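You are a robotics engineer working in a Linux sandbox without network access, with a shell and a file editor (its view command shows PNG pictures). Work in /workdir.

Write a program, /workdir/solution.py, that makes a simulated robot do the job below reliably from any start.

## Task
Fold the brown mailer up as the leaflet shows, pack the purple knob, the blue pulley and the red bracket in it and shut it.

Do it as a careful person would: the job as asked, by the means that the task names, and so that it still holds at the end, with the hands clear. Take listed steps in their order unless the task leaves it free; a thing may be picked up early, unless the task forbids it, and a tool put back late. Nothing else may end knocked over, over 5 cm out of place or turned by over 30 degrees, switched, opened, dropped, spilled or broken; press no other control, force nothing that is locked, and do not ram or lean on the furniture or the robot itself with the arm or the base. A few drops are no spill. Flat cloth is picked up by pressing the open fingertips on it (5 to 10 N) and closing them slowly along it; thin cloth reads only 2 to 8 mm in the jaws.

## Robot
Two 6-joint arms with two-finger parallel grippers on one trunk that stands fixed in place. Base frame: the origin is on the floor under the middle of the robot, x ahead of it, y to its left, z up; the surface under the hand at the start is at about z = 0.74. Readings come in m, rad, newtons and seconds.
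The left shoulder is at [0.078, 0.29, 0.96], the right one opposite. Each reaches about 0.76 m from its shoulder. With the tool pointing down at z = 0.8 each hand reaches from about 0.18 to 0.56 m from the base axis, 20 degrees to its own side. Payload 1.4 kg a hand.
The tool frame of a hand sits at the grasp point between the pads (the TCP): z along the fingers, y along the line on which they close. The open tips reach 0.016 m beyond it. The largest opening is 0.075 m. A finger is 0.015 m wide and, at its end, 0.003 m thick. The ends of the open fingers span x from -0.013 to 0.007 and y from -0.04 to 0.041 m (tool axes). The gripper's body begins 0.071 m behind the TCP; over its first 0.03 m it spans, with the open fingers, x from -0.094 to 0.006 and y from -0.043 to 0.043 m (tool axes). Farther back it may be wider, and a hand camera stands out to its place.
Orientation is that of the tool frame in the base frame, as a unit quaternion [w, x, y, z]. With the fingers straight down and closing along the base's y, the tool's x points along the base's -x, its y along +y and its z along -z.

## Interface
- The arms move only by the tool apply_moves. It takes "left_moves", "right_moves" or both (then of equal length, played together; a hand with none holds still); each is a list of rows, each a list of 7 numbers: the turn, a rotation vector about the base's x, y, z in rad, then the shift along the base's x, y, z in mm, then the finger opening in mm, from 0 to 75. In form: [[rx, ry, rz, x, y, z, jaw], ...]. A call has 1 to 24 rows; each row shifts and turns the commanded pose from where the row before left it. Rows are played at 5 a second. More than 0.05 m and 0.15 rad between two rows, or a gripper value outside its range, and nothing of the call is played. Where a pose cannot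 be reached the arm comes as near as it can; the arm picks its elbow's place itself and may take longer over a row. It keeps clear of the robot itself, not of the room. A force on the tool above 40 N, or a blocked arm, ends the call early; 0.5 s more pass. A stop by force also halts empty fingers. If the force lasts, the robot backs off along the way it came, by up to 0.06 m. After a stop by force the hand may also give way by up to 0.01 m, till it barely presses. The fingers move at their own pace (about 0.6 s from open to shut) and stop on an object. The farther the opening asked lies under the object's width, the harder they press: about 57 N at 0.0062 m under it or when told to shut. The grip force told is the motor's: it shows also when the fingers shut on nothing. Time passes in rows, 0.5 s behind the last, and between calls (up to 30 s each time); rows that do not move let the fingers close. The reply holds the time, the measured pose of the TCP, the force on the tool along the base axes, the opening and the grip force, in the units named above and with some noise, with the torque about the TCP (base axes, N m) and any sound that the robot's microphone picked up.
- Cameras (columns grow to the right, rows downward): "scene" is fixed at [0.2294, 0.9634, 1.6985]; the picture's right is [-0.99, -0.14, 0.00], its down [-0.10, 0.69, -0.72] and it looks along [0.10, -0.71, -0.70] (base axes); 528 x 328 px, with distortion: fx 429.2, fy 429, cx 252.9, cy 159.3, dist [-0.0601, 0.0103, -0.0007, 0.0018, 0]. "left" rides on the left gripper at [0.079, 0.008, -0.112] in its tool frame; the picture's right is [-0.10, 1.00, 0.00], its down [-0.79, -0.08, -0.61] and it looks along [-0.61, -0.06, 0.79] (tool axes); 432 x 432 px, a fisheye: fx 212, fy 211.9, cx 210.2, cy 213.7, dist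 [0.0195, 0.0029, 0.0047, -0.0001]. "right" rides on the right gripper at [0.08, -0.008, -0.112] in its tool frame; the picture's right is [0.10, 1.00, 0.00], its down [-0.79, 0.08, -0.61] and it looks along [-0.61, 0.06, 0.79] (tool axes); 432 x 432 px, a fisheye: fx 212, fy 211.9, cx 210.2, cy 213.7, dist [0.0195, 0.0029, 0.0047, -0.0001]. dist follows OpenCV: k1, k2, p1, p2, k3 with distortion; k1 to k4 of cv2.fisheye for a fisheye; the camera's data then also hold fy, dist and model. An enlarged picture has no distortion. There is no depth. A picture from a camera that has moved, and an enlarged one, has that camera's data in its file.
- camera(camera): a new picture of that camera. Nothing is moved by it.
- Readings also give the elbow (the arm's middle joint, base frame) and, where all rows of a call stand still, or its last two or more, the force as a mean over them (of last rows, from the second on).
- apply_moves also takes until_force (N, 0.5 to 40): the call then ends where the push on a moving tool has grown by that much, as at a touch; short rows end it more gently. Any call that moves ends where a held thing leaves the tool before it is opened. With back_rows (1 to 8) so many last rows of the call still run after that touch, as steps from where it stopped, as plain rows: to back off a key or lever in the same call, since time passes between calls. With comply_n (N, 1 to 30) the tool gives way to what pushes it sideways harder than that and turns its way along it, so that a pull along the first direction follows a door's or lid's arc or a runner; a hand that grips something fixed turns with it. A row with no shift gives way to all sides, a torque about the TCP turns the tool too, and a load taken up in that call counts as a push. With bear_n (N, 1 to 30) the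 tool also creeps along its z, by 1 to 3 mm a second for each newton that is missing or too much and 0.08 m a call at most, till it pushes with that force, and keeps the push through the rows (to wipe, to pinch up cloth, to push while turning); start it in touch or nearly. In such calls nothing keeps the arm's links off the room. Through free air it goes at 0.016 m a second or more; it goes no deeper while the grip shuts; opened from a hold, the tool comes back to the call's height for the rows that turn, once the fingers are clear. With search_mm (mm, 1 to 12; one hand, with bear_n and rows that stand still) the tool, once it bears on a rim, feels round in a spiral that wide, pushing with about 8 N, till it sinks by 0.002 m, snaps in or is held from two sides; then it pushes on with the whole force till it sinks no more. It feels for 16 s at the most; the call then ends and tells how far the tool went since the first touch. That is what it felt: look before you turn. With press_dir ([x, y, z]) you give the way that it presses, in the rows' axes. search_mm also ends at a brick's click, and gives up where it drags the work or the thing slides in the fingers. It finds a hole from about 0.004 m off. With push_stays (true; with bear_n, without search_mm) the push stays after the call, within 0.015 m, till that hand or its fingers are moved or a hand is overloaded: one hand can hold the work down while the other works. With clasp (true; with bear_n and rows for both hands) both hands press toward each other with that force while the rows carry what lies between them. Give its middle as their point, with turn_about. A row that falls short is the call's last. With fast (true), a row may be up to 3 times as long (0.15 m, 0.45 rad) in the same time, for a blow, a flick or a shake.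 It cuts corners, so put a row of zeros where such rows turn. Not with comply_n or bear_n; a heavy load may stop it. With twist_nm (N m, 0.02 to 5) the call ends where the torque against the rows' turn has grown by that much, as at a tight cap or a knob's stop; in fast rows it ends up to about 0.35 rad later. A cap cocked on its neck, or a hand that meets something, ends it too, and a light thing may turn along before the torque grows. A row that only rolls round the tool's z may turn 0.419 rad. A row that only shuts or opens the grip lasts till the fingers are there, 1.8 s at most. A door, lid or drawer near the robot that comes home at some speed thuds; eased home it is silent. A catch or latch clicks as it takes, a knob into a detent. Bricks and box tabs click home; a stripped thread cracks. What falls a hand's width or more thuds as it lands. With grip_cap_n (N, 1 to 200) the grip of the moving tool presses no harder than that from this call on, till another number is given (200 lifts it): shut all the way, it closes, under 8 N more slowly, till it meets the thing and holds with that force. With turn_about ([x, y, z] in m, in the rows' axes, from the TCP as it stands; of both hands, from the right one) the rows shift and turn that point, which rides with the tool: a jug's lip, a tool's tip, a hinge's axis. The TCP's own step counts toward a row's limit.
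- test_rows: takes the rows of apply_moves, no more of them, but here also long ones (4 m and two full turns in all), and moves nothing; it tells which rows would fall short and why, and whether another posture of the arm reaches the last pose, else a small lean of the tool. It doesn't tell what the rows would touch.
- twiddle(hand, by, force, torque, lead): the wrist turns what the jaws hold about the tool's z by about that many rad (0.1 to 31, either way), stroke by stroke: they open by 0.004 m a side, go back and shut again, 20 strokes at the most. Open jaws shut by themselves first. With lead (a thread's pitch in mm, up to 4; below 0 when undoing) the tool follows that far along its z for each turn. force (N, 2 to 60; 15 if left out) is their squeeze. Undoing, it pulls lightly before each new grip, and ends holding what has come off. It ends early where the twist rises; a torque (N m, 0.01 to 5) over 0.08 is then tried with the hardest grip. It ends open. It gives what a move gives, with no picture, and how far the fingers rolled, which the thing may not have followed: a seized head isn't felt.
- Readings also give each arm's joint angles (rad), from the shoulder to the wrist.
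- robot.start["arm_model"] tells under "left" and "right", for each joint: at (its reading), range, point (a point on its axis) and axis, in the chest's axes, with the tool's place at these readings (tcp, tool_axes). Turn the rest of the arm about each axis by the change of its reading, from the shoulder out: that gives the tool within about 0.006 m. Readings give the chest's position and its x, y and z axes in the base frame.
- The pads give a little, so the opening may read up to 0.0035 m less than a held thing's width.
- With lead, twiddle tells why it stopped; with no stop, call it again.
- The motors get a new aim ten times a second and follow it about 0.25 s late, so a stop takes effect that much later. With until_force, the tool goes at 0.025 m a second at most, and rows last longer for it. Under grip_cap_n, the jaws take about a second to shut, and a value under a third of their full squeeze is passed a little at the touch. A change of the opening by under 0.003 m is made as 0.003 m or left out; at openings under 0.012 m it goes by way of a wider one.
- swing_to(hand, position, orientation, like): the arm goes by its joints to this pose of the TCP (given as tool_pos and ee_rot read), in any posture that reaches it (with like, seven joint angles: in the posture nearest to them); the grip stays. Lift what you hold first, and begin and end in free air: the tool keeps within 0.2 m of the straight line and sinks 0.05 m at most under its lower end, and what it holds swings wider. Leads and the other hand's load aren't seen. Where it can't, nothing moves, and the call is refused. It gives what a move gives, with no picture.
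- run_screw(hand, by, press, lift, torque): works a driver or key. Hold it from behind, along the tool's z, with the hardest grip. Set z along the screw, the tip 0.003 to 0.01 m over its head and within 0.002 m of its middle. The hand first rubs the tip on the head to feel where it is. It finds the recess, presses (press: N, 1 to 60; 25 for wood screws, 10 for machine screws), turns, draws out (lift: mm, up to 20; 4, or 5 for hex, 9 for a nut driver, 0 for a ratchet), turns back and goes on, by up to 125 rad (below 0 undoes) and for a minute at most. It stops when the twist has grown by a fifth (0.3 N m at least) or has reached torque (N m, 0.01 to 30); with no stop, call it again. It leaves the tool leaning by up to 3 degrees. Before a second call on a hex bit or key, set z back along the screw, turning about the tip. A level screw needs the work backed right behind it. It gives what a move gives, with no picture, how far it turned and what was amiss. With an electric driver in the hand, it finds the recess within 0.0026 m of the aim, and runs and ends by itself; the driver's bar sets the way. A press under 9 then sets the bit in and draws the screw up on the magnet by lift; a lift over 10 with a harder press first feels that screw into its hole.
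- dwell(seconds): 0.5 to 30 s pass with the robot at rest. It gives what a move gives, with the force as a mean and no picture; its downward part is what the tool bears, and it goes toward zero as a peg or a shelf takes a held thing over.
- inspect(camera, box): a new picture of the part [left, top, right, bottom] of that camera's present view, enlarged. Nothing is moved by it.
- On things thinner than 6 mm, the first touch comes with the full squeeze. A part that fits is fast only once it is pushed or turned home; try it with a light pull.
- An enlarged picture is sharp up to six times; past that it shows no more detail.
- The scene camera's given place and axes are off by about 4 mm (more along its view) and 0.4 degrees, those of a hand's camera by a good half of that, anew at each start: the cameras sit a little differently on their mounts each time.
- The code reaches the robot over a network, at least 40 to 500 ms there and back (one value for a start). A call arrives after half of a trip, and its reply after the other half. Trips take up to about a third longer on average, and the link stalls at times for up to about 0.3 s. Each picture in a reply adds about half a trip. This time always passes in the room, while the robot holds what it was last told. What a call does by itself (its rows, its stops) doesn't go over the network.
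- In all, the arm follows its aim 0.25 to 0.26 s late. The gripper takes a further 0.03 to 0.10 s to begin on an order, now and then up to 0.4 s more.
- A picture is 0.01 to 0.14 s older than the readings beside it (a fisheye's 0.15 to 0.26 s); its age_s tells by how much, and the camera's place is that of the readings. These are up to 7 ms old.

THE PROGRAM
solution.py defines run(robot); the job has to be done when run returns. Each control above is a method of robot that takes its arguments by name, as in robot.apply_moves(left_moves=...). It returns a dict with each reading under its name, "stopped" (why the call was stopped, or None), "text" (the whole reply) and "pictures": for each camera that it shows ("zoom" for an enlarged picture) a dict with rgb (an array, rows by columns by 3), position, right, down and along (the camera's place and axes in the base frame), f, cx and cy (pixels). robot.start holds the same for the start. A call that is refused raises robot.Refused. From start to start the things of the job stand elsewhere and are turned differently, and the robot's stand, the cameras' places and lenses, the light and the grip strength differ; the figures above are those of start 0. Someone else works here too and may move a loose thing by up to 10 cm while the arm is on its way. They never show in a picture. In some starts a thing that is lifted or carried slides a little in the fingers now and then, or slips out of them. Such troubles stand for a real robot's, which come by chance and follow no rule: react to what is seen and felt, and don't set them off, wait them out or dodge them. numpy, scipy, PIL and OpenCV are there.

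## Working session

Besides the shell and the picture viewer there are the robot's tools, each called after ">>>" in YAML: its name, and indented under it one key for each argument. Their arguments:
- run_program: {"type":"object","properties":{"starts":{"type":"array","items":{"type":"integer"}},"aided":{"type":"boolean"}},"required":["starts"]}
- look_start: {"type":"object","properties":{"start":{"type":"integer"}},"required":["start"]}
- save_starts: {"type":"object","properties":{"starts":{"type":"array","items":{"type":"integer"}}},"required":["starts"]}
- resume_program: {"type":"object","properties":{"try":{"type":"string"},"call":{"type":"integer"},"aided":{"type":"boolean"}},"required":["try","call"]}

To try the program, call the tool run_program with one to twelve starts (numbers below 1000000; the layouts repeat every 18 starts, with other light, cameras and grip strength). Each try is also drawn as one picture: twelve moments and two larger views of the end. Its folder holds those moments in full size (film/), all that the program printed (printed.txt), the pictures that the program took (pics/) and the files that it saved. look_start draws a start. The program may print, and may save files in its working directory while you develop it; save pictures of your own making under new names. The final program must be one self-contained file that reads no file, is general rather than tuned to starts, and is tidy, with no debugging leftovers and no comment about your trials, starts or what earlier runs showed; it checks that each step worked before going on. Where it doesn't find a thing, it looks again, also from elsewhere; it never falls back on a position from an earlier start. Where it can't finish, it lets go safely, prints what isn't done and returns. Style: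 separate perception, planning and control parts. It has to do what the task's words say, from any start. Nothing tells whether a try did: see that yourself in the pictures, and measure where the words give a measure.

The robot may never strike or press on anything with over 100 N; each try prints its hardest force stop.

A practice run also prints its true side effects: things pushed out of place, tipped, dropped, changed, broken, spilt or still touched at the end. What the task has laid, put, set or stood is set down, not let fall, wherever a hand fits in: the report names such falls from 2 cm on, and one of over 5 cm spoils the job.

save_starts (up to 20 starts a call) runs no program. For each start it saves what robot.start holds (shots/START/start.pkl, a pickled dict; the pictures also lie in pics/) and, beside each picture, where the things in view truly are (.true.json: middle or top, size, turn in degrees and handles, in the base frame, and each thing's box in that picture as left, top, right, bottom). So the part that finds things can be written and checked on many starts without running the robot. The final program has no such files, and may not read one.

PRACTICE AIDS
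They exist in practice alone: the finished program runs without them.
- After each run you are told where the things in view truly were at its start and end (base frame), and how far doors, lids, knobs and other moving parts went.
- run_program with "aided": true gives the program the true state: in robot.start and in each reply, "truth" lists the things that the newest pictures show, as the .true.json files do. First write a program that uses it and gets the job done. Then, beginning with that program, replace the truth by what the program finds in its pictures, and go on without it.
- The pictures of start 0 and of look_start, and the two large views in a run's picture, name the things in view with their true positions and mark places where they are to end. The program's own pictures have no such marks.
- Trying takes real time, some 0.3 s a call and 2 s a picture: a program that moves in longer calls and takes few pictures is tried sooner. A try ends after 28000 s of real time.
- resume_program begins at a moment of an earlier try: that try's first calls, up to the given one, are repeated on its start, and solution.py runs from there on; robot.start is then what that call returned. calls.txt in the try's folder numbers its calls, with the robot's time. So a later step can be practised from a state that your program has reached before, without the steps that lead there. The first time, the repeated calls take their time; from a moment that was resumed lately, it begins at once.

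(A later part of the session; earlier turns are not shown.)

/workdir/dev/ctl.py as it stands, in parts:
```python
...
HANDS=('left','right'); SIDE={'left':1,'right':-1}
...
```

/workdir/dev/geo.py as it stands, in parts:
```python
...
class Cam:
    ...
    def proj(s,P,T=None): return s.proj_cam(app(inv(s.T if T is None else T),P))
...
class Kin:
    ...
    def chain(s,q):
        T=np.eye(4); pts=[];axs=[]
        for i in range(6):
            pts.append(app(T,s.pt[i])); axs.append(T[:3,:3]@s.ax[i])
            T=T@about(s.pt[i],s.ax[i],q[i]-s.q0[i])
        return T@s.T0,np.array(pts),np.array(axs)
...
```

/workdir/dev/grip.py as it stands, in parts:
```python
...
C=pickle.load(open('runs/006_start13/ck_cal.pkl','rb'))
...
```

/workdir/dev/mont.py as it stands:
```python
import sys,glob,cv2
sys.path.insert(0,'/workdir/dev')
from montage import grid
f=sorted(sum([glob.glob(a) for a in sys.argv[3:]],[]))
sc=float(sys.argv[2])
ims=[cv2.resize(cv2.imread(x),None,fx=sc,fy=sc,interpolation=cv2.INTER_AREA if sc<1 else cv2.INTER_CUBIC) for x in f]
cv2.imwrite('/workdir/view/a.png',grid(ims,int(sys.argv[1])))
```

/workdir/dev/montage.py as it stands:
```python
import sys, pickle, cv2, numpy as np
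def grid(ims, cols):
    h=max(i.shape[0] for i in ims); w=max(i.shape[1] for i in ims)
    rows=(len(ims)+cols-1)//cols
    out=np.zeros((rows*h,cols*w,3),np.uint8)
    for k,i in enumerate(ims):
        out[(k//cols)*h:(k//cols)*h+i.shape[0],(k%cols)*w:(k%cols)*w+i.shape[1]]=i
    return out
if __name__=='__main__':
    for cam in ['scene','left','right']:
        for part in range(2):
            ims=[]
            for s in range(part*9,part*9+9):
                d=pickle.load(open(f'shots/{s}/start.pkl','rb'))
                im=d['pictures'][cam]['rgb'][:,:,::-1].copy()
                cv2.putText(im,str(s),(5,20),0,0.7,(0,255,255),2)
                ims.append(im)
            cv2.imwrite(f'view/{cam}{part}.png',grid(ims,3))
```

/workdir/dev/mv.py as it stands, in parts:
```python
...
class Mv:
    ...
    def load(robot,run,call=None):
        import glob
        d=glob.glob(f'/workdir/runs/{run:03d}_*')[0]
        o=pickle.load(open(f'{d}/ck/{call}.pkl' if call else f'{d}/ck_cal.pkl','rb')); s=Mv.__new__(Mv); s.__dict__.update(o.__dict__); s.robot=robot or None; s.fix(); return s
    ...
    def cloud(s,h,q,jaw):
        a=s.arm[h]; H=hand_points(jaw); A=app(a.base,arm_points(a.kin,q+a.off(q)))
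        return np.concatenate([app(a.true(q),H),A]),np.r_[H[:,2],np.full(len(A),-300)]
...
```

```bash
cd /workdir; R=$(ls -d runs/*|tail -1); cat $R/log.txt; python3 dev/mont.py 3 1 "$R/s_*.png"
```

```text
[54 t93] ready l:e(-3,1,-3) F(1,1,2) r:e(1,-1,-1) F(0,-1,-0) back=73 box(0,0,0) 
[57 t98] touch l:e(-3,4,3) F(-1,2,12) r:e(-6,-6,-5) F(-5,-5,30) back=70 box(0,0,0) 
[57 t98] level left 3.2
[59 t100] !! stopped in row 4 (right hand): the force on the tool passed its limit at 40 N (the readings are from after the stop); the commanded pose is now the measured one {'stopped in row 4 (right hand)': 'the force on the tool passed its limit at 40 N (the readings are from after the stop); the commanded pose is now the measured one'}
[59 t100] edge l:e(0,0,0) F(-0,1,0) r:e(0,0,0) F(-0,0,2)  box(6,2,-1) 
[61 t103] carry l:e(47,2,20) F(0,-1,-1) r(-1,-8,5)  box(20,1,-2) 
[63 t105] off l:e(-1,2,-2) F(1,-3,-1) r:e(-1,-8,-5) F(-8,-4,33)  box(20,1,-2) 
[65 t109] seat l:e(-2,4,-2) F(-1,-0,0) r:e(-14,-8,-5) F(-8,-5,38) r(-2,3,-1)  box(20,1,-2) 
[67 t111] 42 l:e(14,-9,12) F(-2,-0,-2) r(-2,-3,1)  box(20,1,-2) 
[69 t113] !! stopped in row 7 (right hand): the force on the tool passed its limit at 41 N (the readings are from after the stop); the commanded pose is now the measured one {'stopped in row 7 (right hand)': 'the force on the tool passed its limit at 41 N (the readings are from after the stop); the commanded pose is now the measured one'}
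[69 t113] 90 l:e(0,0,0) F(1,-2,0)  box(20,2,-2) 
[71 t116] 150 l:e(1,8,-7) F(-3,3,0)  box(20,2,-2) 
[73 t121] held   box(20,2,-2) 
[75 t124] free l:e(-0,1,1) F(-2,2,-1)  box(20,2,-2) 
```

```bash
cd /workdir; cat dev/grip.py; cat > dev/armov.py <<'EOF'
import sys,glob; sys.path.insert(0,'/workdir/dev')
from steps import *
run,call=int(sys.argv[1]),int(sys.argv[2]); C=Mv.load(None,run,call); im=cv2.imread(sys.argv[3]); print(im.shape)
sc=im.shape[1]/528; out=im.copy()
for h in HANDS:
    P,z=C.cloud(h,C.arm[h].q,C.arm[h].jaw)
    for p in C.scene.proj(P)*sc: cv2.circle(out,(int(p[0]),int(p[1])),0,(0,0,255) if h=='left' else (0,255,255),1)
cv2.imwrite('/workdir/view/a.png',np.hstack([im,out]))
EOF
ls runs/032_start13/film; grep -n "^5[5-9]\|^6[0-5]" runs/032_start13/calls.txt; python3 dev/mont.py 2 2 "runs/032_start13/s_*.png"
```

```text
from ctl import *
from montage import grid
shots,trace=pickle.load(open('runs/006_start13/grip.pkl','rb'))
ims=[];S=4
for k,(p,p2,Tc,Tr,jaw) in enumerate(shots[:3]):
    c=Cam(p); A,Z=np.meshgrid(np.arange(-100,30,1/S) if k==0 else np.arange(-65,65,1/S),np.arange(-90,30,1/S))
    X=np.stack([A,0*A,Z],-1) if k==0 else np.stack([0*A-4,A,Z],-1)
    px=c.proj(app(Tr,X),Tc); im=sample(c.rgb.astype('f4'),px); im=(255*(im/255)**0.5).astype('u1')[:,:,::-1].copy()
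    a0=-A[0,0]
    for a in range(-100,100,10): cv2.line(im,(int((a+a0)*S),0),(int((a+a0)*S),480),(0,255,255) if a==0 else (90,90,160),1)
    for z in range(-90,30,10): cv2.line(im,(0,(z+90)*S),(520,(z+90)*S),(0,255,255) if z==0 else (90,90,160),1)
    ims.append(im)
cv2.imwrite('view/a.png',grid(ims,3))
C=pickle.load(open('runs/006_start13/ck_cal.pkl','rb'))
for h,qc,q,d,qg,r in trace:
    a=C.arm[h]; print(h,'goal-q',np.round(np.degrees(qg-q),2),'dir',np.round(d,1),'tip',np.round(app(a.true(q),[0,0,16])-app(a.true(qg),[0,0,16]),1), np.round(np.degrees(np.array(r[h+'_joint angles'])[a.kin.idx]-q),1))
00_89s.png
01_95s.png
02_95s.png
03_103s.png
04_103s.png
05_109s.png
06_109s.png
07_116s.png
08_116s.png
09_124s.png
10_124s.png
11_124s.png
55:55 95.1 s apply_moves
56:56 95.4 s test_rows
57:57 97.6 s apply_moves
58:58 97.8 s test_rows
59:59 99.5 s apply_moves
60:60 99.8 s test_rows
61:61 103.3 s apply_moves
62:62 103.6 s test_rows
63:63 105.2 s apply_moves
64:64 105.4 s test_rows
65:65 108.6 s apply_moves
```

View /workdir/view/a.png

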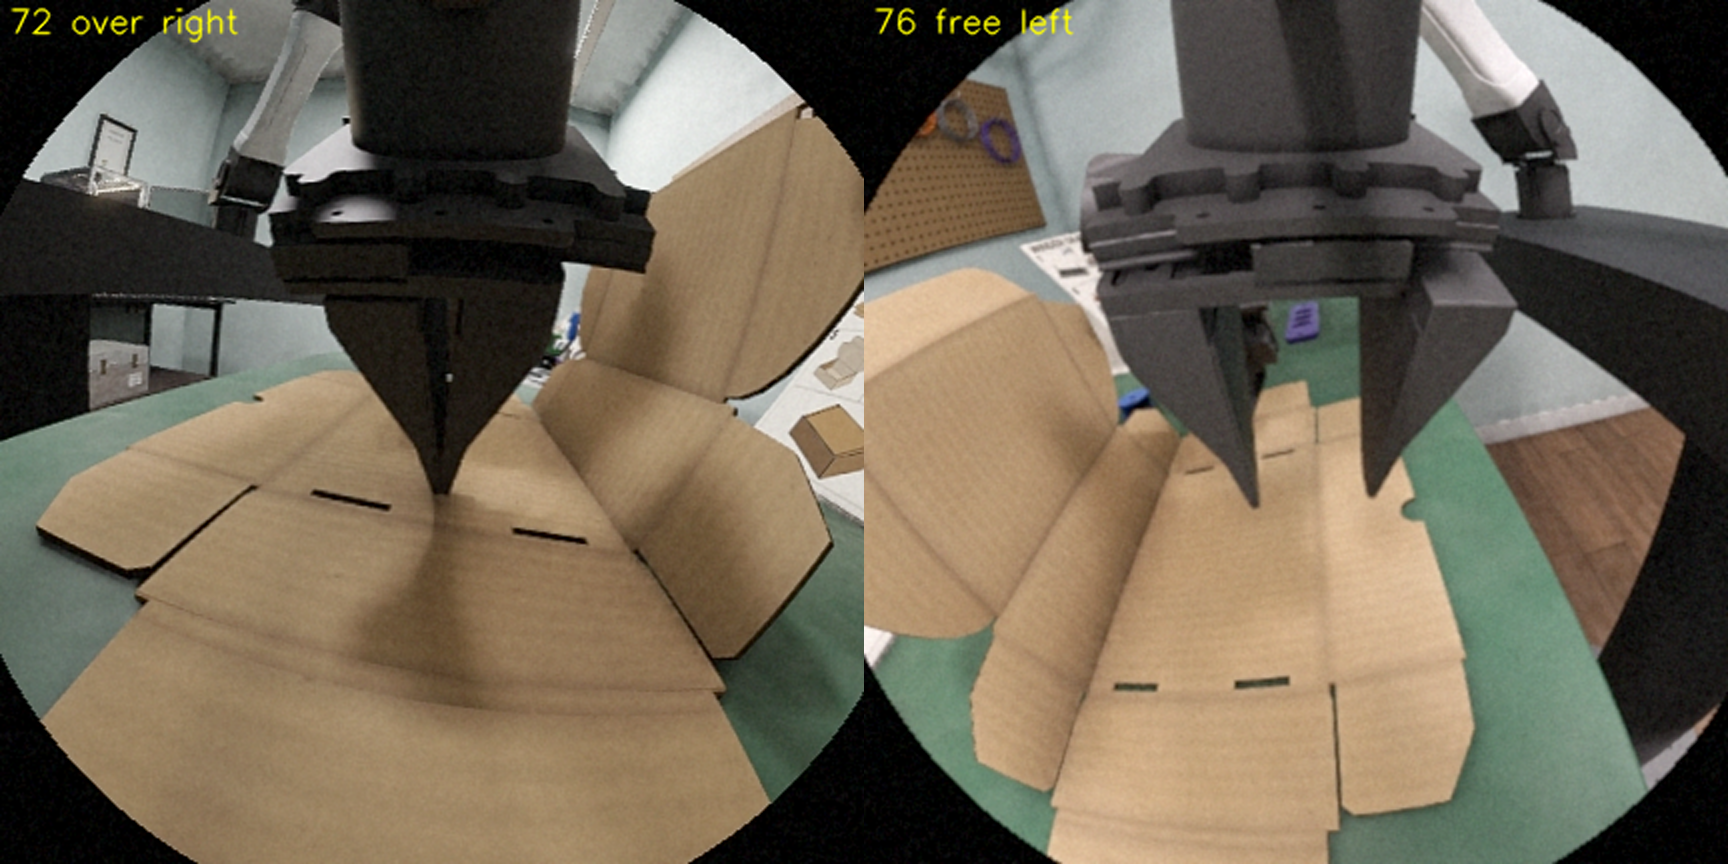

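```bash
cd /workdir; python3 dev/armov.py 32 63 runs/032_start13/film/04_103s.png; python3 - <<'EOF'
import cv2
im=cv2.imread('/workdir/view/a.png'); h,w=im.shape[:2]; w//=2
c=lambda a:cv2.resize(a[int(h*.1):int(h*.75),int(w*.3):int(w*.8)],None,fx=2.6*528/w,fy=2.6*528/w,interpolation=cv2.INTER_CUBIC)
cv2.imwrite('/workdir/view/a.png',np:=cv2.hconcat([c(im[:,:w]),c(im[:,w:])]))
EOF
```

```text
(400, 640, 3)
```

View /workdir/view/a.png

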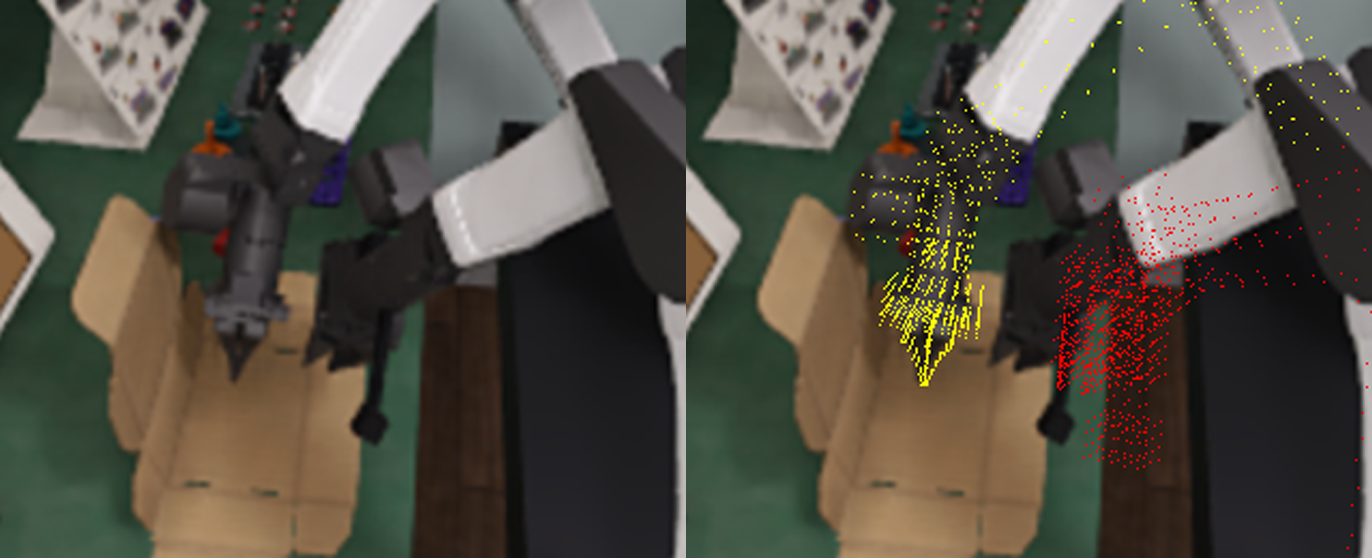

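```bash
cd /workdir
python3 - <<'EOF'
import sys; sys.path.insert(0,'/workdir/dev')
from steps import *
C=Mv.load(None,27,53)
for h in HANDS:
    k=C.arm[h].kin; T,p,a=k.chain(np.zeros(6)); print(h); print(p); print(a); print(T)
    T,p,a=k.chain(np.radians([0,0,90,0,90,0])); print(p); print(a); print(T)
import pickle
for s in (0,5,15):
    d=pickle.load(open(f'/workdir/shots/{s}/start.pkl','rb')); k=Kin(d['arm_model']['left']); T,p,a=k.chain(np.radians([0,0,90,0,90,0])); print(s,p.ravel(),T[:3,3],d['chest position'],d['chest axes'])
EOF
```

```text
left
[[  60.     300.     919.1  ]
 [  79.99   299.922  960.   ]
 [  80.044  299.943 1223.968]
 [  20.005  299.921 1468.921]
 [ -19.48   300.029 1542.953]
 [  19.98   264.75  1542.931]]
[[ 0.  0. -1.]
 [ 0.  1.  0.]
 [ 0.  1.  0.]
 [ 0.  1. -0.]
 [-1. -0.  0.]
 [-0.  1. -0.]]
[[   1.       0.       0.      63.987]
 [   0.       0.      -1.     133.714]
 [  -0.       1.       0.    1542.889]
 [   0.       0.       0.       1.   ]]
[[  60.     300.     919.1  ]
 [  79.99   299.922  960.   ]
 [  80.044  299.943 1223.968]
 [ 324.998  299.912 1284.008]
 [ 399.029  300.016 1323.493]
 [ 434.304  300.    1284.029]]
[[ 0.  0. -1.]
 [ 0.  1.  0.]
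 [ 0.  1.  0.]
 [ 0.  1.  0.]
 [ 0. -0.  1.]
 [-1. -0.  0.]]
[[  -0.      -0.       1.     565.337]
 [   0.       1.       0.     299.963]
 [  -1.       0.      -0.    1240.011]
 [   0.       0.       0.       1.   ]]
right
[[  60.    -300.     919.1  ]
 [  80.012 -300.016  960.   ]
 [  80.022 -299.95  1224.031]
 [  20.013 -299.957 1468.946]
 [ -19.547 -299.986 1542.996]
 [  19.96  -264.738 1543.038]]
[[ 0.  0.  1.]
 [ 0.  1.  0.]
 [ 0.  1.  0.]
 [ 0.  1.  0.]
 [ 1. -0.  0.]
 [ 0.  1. -0.]]
[[   1.       0.       0.      63.97 ]
 [  -0.      -0.       1.    -133.666]
 [   0.      -1.      -0.    1543.032]
 [   0.       0.       0.       1.   ]]
[[  60.    -300.     919.1  ]
 [  80.012 -300.016  960.   ]
 [  80.022 -299.95  1224.031]
 [ 324.937 -299.967 1284.04 ]
 [ 398.987 -300.    1323.601]
 [ 434.241 -300.038 1284.098]]
[[ 0.  0.  1.]
 [ 0.  1.  0.]
 [ 0.  1.  0.]
 [ 0.  1.  0.]
 [ 0. -0. -1.]
 [ 1. -0.  0.]]
[[   0.       0.       1.     565.32 ]
 [  -0.       1.      -0.    -300.031]
 [  -1.      -0.       0.    1240.109]
 [   0.       0.       0.       1.   ]]
0 [  60.     300.     919.1     80.     299.983  960.      79.981  299.956 1223.981  325.006  299.934 1283.976  399.052  300.03  1323.522  434.308  300.005 1284.028] [ 565.333  300.005 1239.989] [0.0001, -0.0001, 0.9599] [[1.0, 0.0, 0.0], [0.0, 1.0, 0.0], [0.0, 0.0, 1.0]]
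5 [  60.     300.     919.1     79.99   299.97   960.      79.984  300.016 1224.041  324.963  299.942 1284.017  399.017  299.964 1323.547  434.267  299.978 1284.022] [ 565.258  300.005 1239.985] [-0.0001, 0.0002, 0.9599] [[1.0, 0.0, 0.0], [0.0, 1.0, 0.0], [0.0, 0.0, 1.0]]
15 [  60.     300.     919.1     79.972  300.022  960.      80.034  299.977 1224.015  324.979  299.952 1283.991  398.928  299.998 1323.472  434.282  299.975 1283.963] [ 565.253  299.987 1239.964] [0.0, -0.0, 0.9599] [[1.0, 0.0, 0.0], [0.0, 1.0, 0.0], [0.0, 0.0, 1.0]]
```

```bash
cd /workdir; ls dev runs; wc -l dev/*.py
```

```text
dev:
__pycache__
armov.py
body.py
cal1.py
cal2.py
ctl.py
dry.py
geo.py
grip.py
mont.py
montage.py
mv.py
opt.py
ov.py
pnp.py
rect0.py
steps.py
topv.py
tri.py

runs:
002_start1
003_start1
004_start13
005_start13
006_start13
007_start13
008_start13
009_start13
010_start13
011_start13
012_start13
013_start13
014_start13
015_start13
016_start13
017_start13
018_start13
019_start13
020_start13
021_start13
022_start13
023_start13
024_start13
025_start13
026_start0
026_start11
026_start15
026_start5
027_start13
028_start13
029_start13
030_start13
031_start13
032_start13
    8 dev/armov.py
   22 dev/body.py
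   19 dev/cal1.py
   21 dev/cal2.py
  202 dev/ctl.py
    5 dev/dry.py
  141 dev/geo.py
   16 dev/grip.py
    7 dev/mont.py
   18 dev/montage.py
  170 dev/mv.py
   28 dev/opt.py
   18 dev/ov.py
   46 dev/pnp.py
   20 dev/rect0.py
  119 dev/steps.py
   13 dev/topv.py
   25 dev/tri.py
  898 total
```

```bash
cd /workdir; cat dev/geo.py; cat dev/body.py
```

```text
import numpy as np, cv2
from scipy.spatial.transform import Rotation as Rot
np.set_printoptions(precision=3,suppress=True,linewidth=200)
TABLE=740.0
THICK=2.8
def rotv(v): return Rot.from_rotvec(np.asarray(v,float)).as_matrix()
def vec(R): return Rot.from_matrix(R).as_rotvec()
def rx(d): return rotv([np.radians(d),0,0])
def ry(d): return rotv([0,np.radians(d),0])
def rz(d): return rotv([0,0,np.radians(d)])
def pose(R=None,p=(0,0,0)):
    T=np.eye(4)
    if R is not None: T[:3,:3]=R
    T[:3,3]=p
    return T
def inv(T): return pose(T[:3,:3].T,-T[:3,:3].T@T[:3,3])
def app(T,P): return np.asarray(P,float)@T[:3,:3].T+T[:3,3]
def unit(v):
    v=np.asarray(v,float); return v/np.linalg.norm(v,axis=-1,keepdims=True)
def about(p,axis,ang):
    R=rotv(np.asarray(axis,float)*ang); p=np.asarray(p,float); return pose(R,p-R@p)
def quat(q): return Rot.from_quat([q[1],q[2],q[3],q[0]]).as_matrix()
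def tool_read(r,h): return pose(quat(r[h+'_ee_rot']),1000*np.array(r[h+'_tool_pos']))

class Cam:
    def __init__(s,p):
        s.rgb=p['rgb']; s.f=np.array([p['f'],p.get('fy',p['f'])]); s.c=np.array([p['cx'],p['cy']])
        s.model=p.get('model','pin'); s.dist=np.array(p.get('dist',[0]*5),float)
        R=np.stack([p['right'],p['down'],p['along']],1); u,_,v=np.linalg.svd(R)
        s.T=pose(u@v,1000*np.array(p['position']))
    def proj_cam(s,X):
        X=np.asarray(X,float); k=s.dist
        if s.model=='fisheye':
            r=np.maximum(np.hypot(X[...,0],X[...,1]),1e-9); t=np.arctan2(r,X[...,2]); t2=t*t
            d=t*(1+t2*(k[0]+t2*(k[1]+t2*(k[2]+t2*k[3]))))
            xy=X[...,:2]*(d/r)[...,None]
        else:
            xy=X[...,:2]/np.maximum(X[...,2:],1e-6)
            if s.model=='radial':
                x,y=xy[...,0],xy[...,1]; r2=x*x+y*y; g=1+r2*(k[0]+r2*(k[1]+r2*k[4]))
                xy=np.stack([x*g+2*k[2]*x*y+k[3]*(r2+2*x*x),y*g+k[2]*(r2+2*y*y)+2*k[3]*x*y],-1)
        return xy*s.f+s.c
    def proj(s,P,T=None): return s.proj_cam(app(inv(s.T if T is None else T),P))
    def rays(s,px):
        xy=(np.asarray(px,float)-s.c)/s.f; k=s.dist
        if s.model=='fisheye':
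            d=np.maximum(np.linalg.norm(xy,axis=-1),1e-9); t=d.copy()
            for _ in range(8):
                t2=t*t; t=d/(1+t2*(k[0]+t2*(k[1]+t2*(k[2]+t2*k[3]))))
            return np.concatenate([xy*(np.sin(t)/d)[...,None],np.cos(t)[...,None]],-1)
        g=xy.copy()
        for _ in range(6):
            X=np.concatenate([g,np.ones(g.shape[:-1]+(1,))],-1)
            g=g+xy-(s.proj_cam(X)-s.c)/s.f
        return unit(np.concatenate([g,np.ones(g.shape[:-1]+(1,))],-1))
    def on_plane(s,px,z,T=None):
        T=s.T if T is None else T
        d=s.rays(px)@T[:3,:3].T
        return T[:3,3]+d*((z-T[2,3])/d[...,2])[...,None]

# panels: name -> (parent, hinge point, hinge axis, outline)
def _panels():
    P={}
    notch=[(-120+10.5*np.sin(a),10.5*np.cos(a)) for a in np.linspace(0,np.pi,7)]
    P['floor']=(None,None,None,[(-61.5,-98.2),(61.5,-98.2),(61.5,98.2),(-61.5,98.2)])
    P['front']=('floor',(-61.5,0),(0,1),[(-61.5,-95.3),(-61.5,95.3),(-120,95.3)]+notch+[(-120,-95.3)])
    P['back']=('floor',(61.5,0),(0,-1),[(61.5,-95.3),(119.2,-95.3),(119.2,95.3),(61.5,95.3)])
    P['lid']=('back',(119,0),(0,-1),[(119.2,-87.3),(238.6,-87.3),(238.6,87.3),(119.2,87.3)])
    arc=[(269+22*np.sin(a),-60.7-22*np.cos(a)) for a in np.linspace(0,np.pi/2,5)]
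    P['tuck']=('lid',(238.6,0),(0,-1),[(238.6,-82.7)]+arc+[(u,-v) for u,v in arc[::-1]]+[(238.6,82.7)])
    for n,s in (('L',1),('R',-1)):
        m=lambda pts:[(u,s*v) for u,v in (pts if s>0 else pts[::-1])]
        ear=[(64.8,95),(117.3,95),(115.3,127.8),(101.7,152.5),(68.7,152.5),(64.8,148.5)]
        P['bear'+n]=('back',(0,s*95),(s,0),m(ear))
        P['fear'+n]=('front',(0,s*95),(s,0),m([(-u-0.3,v) for u,v in ear[::-1]]))
        P['outer'+n]=('floor',(0,s*98.3),(s,0),m([(-61.5,98.2),(61.5,98.2),(63,103.5),(63,156.4),(-63,156.4),(-63,103.5)]))
        P['top'+n]=('outer'+n,(0,s*156.4),(s,0),m([(-58.7,156.4),(58.7,156.4),(58.7,163),(-58.7,163)]))
        P['inner'+n]=('top'+n,(0,s*163),(s,0),m([(-58.7,163),(58.7,163),(56,219),(44,219),(42,222.3),(22.7,222.3),(21,219),(-21,219),(-22.7,222.3),(-42,222.3),(-44,219),(-56,219)]))
        P['wing'+n]=('lid',(0,s*87),(s,0),m([(122,87.3),(231.7,87.3),(215,136),(172.7,136),(157.7,128.5),(144.3,120),(134.3,112),(127.7,103.5),(123.7,95)]))
    return {k:(a,b,c,np.array(d,float)) for k,(a,b,c,d) in P.items()}
PANELS=_panels()
TRUE={'front':'front wall','back':'back wall','lid':'lid','tuck':'tuck flap'}
for n,w in (('L','left'),('R','right')):
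    TRUE.update({'bear'+n:w+' back ear','fear'+n:w+' front ear','outer'+n:w+' outer wall','top'+n:w+' wall top','inner'+n:w+' inner wall','wing'+n:w+' lid wing'})
def panel_poses(ang):
    """box frame: origin on the table under the floor's middle; panels lie z=0..THICK"""
    T={}
    for k,(par,p,ax,_) in PANELS.items():
        T[k]=np.eye(4) if par is None else T[par]@about([p[0],p[1],THICK/2],[ax[0],ax[1],0],np.radians(ang.get(k,0)))
    return T
def truth_box(things):
    for t in things:
        if t['name']=='brown mailer':
            yaw=(t['yaw']+90+90)%180-90
            return pose(rz(yaw),[1000*t['centre'][0],1000*t['centre'][1],TABLE])
def outline_samples(step=6):
    pts=[];nrm=[]
    polys=[p[3].astype('f4') for p in PANELS.values()]
    for k,(_,_,_,poly) in PANELS.items():
        for a,b in zip(poly,np.roll(poly,-1,0)):
            L=np.linalg.norm(b-a)
            if L<8: continue
            d=(b-a)/L; n=np.array([d[1],-d[0]]); m=max(1,int((L-4)/step))
            for t in (np.arange(m)+.5)/m:
                p=a+d*(2+t*(L-4))
                if all(cv2.pointPolygonTest(q,tuple(map(float,p+n*o)),False)<0 for q in polys for o in (2,5,9)):
                    pts.append([*p,THICK]);nrm.append([*n,0])
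    return np.array(pts),np.array(nrm)

class Kin:
    def __init__(s,model,chest=(0,0,960)):
        idx=[0,1,3,4,5,6]; s.idx=idx
        s.q0=np.array(model['at'])[idx]; s.rng=np.array(model['range'])[idx]
        s.pt=1000*np.array(model['point'])[idx]+chest; s.ax=unit(np.array(model['axis'])[idx])
        R=np.array(model['tool_axes']).T; u,_,v=np.linalg.svd(R)
        s.T0=pose(u@v,1000*np.array(model['tcp'])+chest)
    def chain(s,q):
        T=np.eye(4); pts=[];axs=[]
        for i in range(6):
            pts.append(app(T,s.pt[i])); axs.append(T[:3,:3]@s.ax[i])
            T=T@about(s.pt[i],s.ax[i],q[i]-s.q0[i])
        return T@s.T0,np.array(pts),np.array(axs)
    def fk(s,q): return s.chain(q)[0]
    def jac(s,q):
        T,p,a=s.chain(q)
        return T,np.concatenate([np.cross(a,T[:3,3]-p),a],1).T
    def ik(s,T,q=None,it=40,rng=None,at=(0,0,16.)):
        """nearest joints; at a limit the point `at` is kept and the turn gives way. Returns q, mm short, degrees short"""
        q=(s.q0 if q is None else np.array(q)).copy(); rng=s.rng if rng is None else rng; q=np.clip(q,*rng.T)
        W=np.array([1,1,1,25,25,25.]); goal=app(T,at)
        for _ in range(it):
            F,p,a=s.chain(q); tip=app(F,at); J=np.concatenate([np.cross(a,tip-p),a],1).T*W[:,None]
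            e=np.r_[goal-tip,vec(T[:3,:3]@F[:3,:3].T)]*W; free=np.ones(6,bool)
            for _ in range(3):
                dq=np.zeros(6); A=J[:,free]; dq[free]=np.linalg.solve(A.T@A+2*np.eye(free.sum()),A.T@e)
                hit=((q<=rng[:,0]+1e-9)&(dq<0))|((q>=rng[:,1]-1e-9)&(dq>0))
                if not hit.any(): break
                free&=~hit
            if np.abs(dq).max()<2e-5: break
            q=np.clip(q+dq*min(1,0.25/np.abs(dq).max()),*rng.T)
        return q,(np.linalg.norm(e[:3]),np.degrees(np.linalg.norm(e[3:])/25))
from geo import *
def _box(x,y,z,step=14):
    g=[np.linspace(a,b,max(2,int(np.ceil((b-a)/step))+1)) for a,b in (x,y,z)]
    P=np.stack(np.meshgrid(*g,indexing='ij'),-1); m=np.ones(P.shape[:3],bool); m[1:-1,1:-1,1:-1]=False
    return P[m]
def _tube(a,b,r,step=16):
    a,b=np.array(a,float),np.array(b,float); d=unit(b-a); e=unit(np.cross(d,[0.31,0.57,0.76])); f=np.cross(d,e)
    t=np.linspace(0,2*np.pi,max(6,int(2*np.pi*r/step)),endpoint=False); ring=r*(np.cos(t)[:,None]*e+np.sin(t)[:,None]*f)
    n=max(2,int(np.linalg.norm(b-a)/step)+2)
    return np.concatenate([(np.linspace(a,b,n)[:,None]+ring).reshape(-1,3),[a,b]])
def _finger():
    z=np.array([16,8,0,-10,-20,-30,-41,-47,-60.]); back=np.array([-7,-15,-23,-32,-42,-52,-70,-92,-92.]); th=np.array([2.5,4,5.5,9,13,18,22,24,24])
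    return np.array([(x,y,zz) for zz,b,t in zip(z,back,th) for x in np.linspace(b,5,int((5-b)/10)+2) for y in (0,t)])
FINGER=_finger()
PALM=np.concatenate([_box((-96,8),(-45,45),(-96,-71)),_tube((-44,0,-96),(-44,0,-196),30),_box((-14,75),(-14,14),(-128,-116)),_box((66,98),(-24,24),(-138,-100))])
RAIL=_box((-92,6),(-46,36),(-71,-61),20)
def hand_points(jaw):
    f=np.concatenate([FINGER,RAIL])+[0,jaw/2,0]
    return np.concatenate([f,f*[1,-1,1],PALM])
def arm_points(kin,q):
    T,p,a=kin.chain(q); W=app(T,[-44,0,-166]); d=unit(p[4]-W)
    return np.concatenate([_tube(W+20*d,W+85*d,31,22),_tube(p[3]-35*a[3],p[3]+35*a[3],33,22),_tube(p[3],W+45*d,25,22),_tube(p[2],p[3],33,30),_tube(p[2]-45*a[2],p[2]+45*a[2],40,30),_tube(p[1],p[2],35,30)])
```

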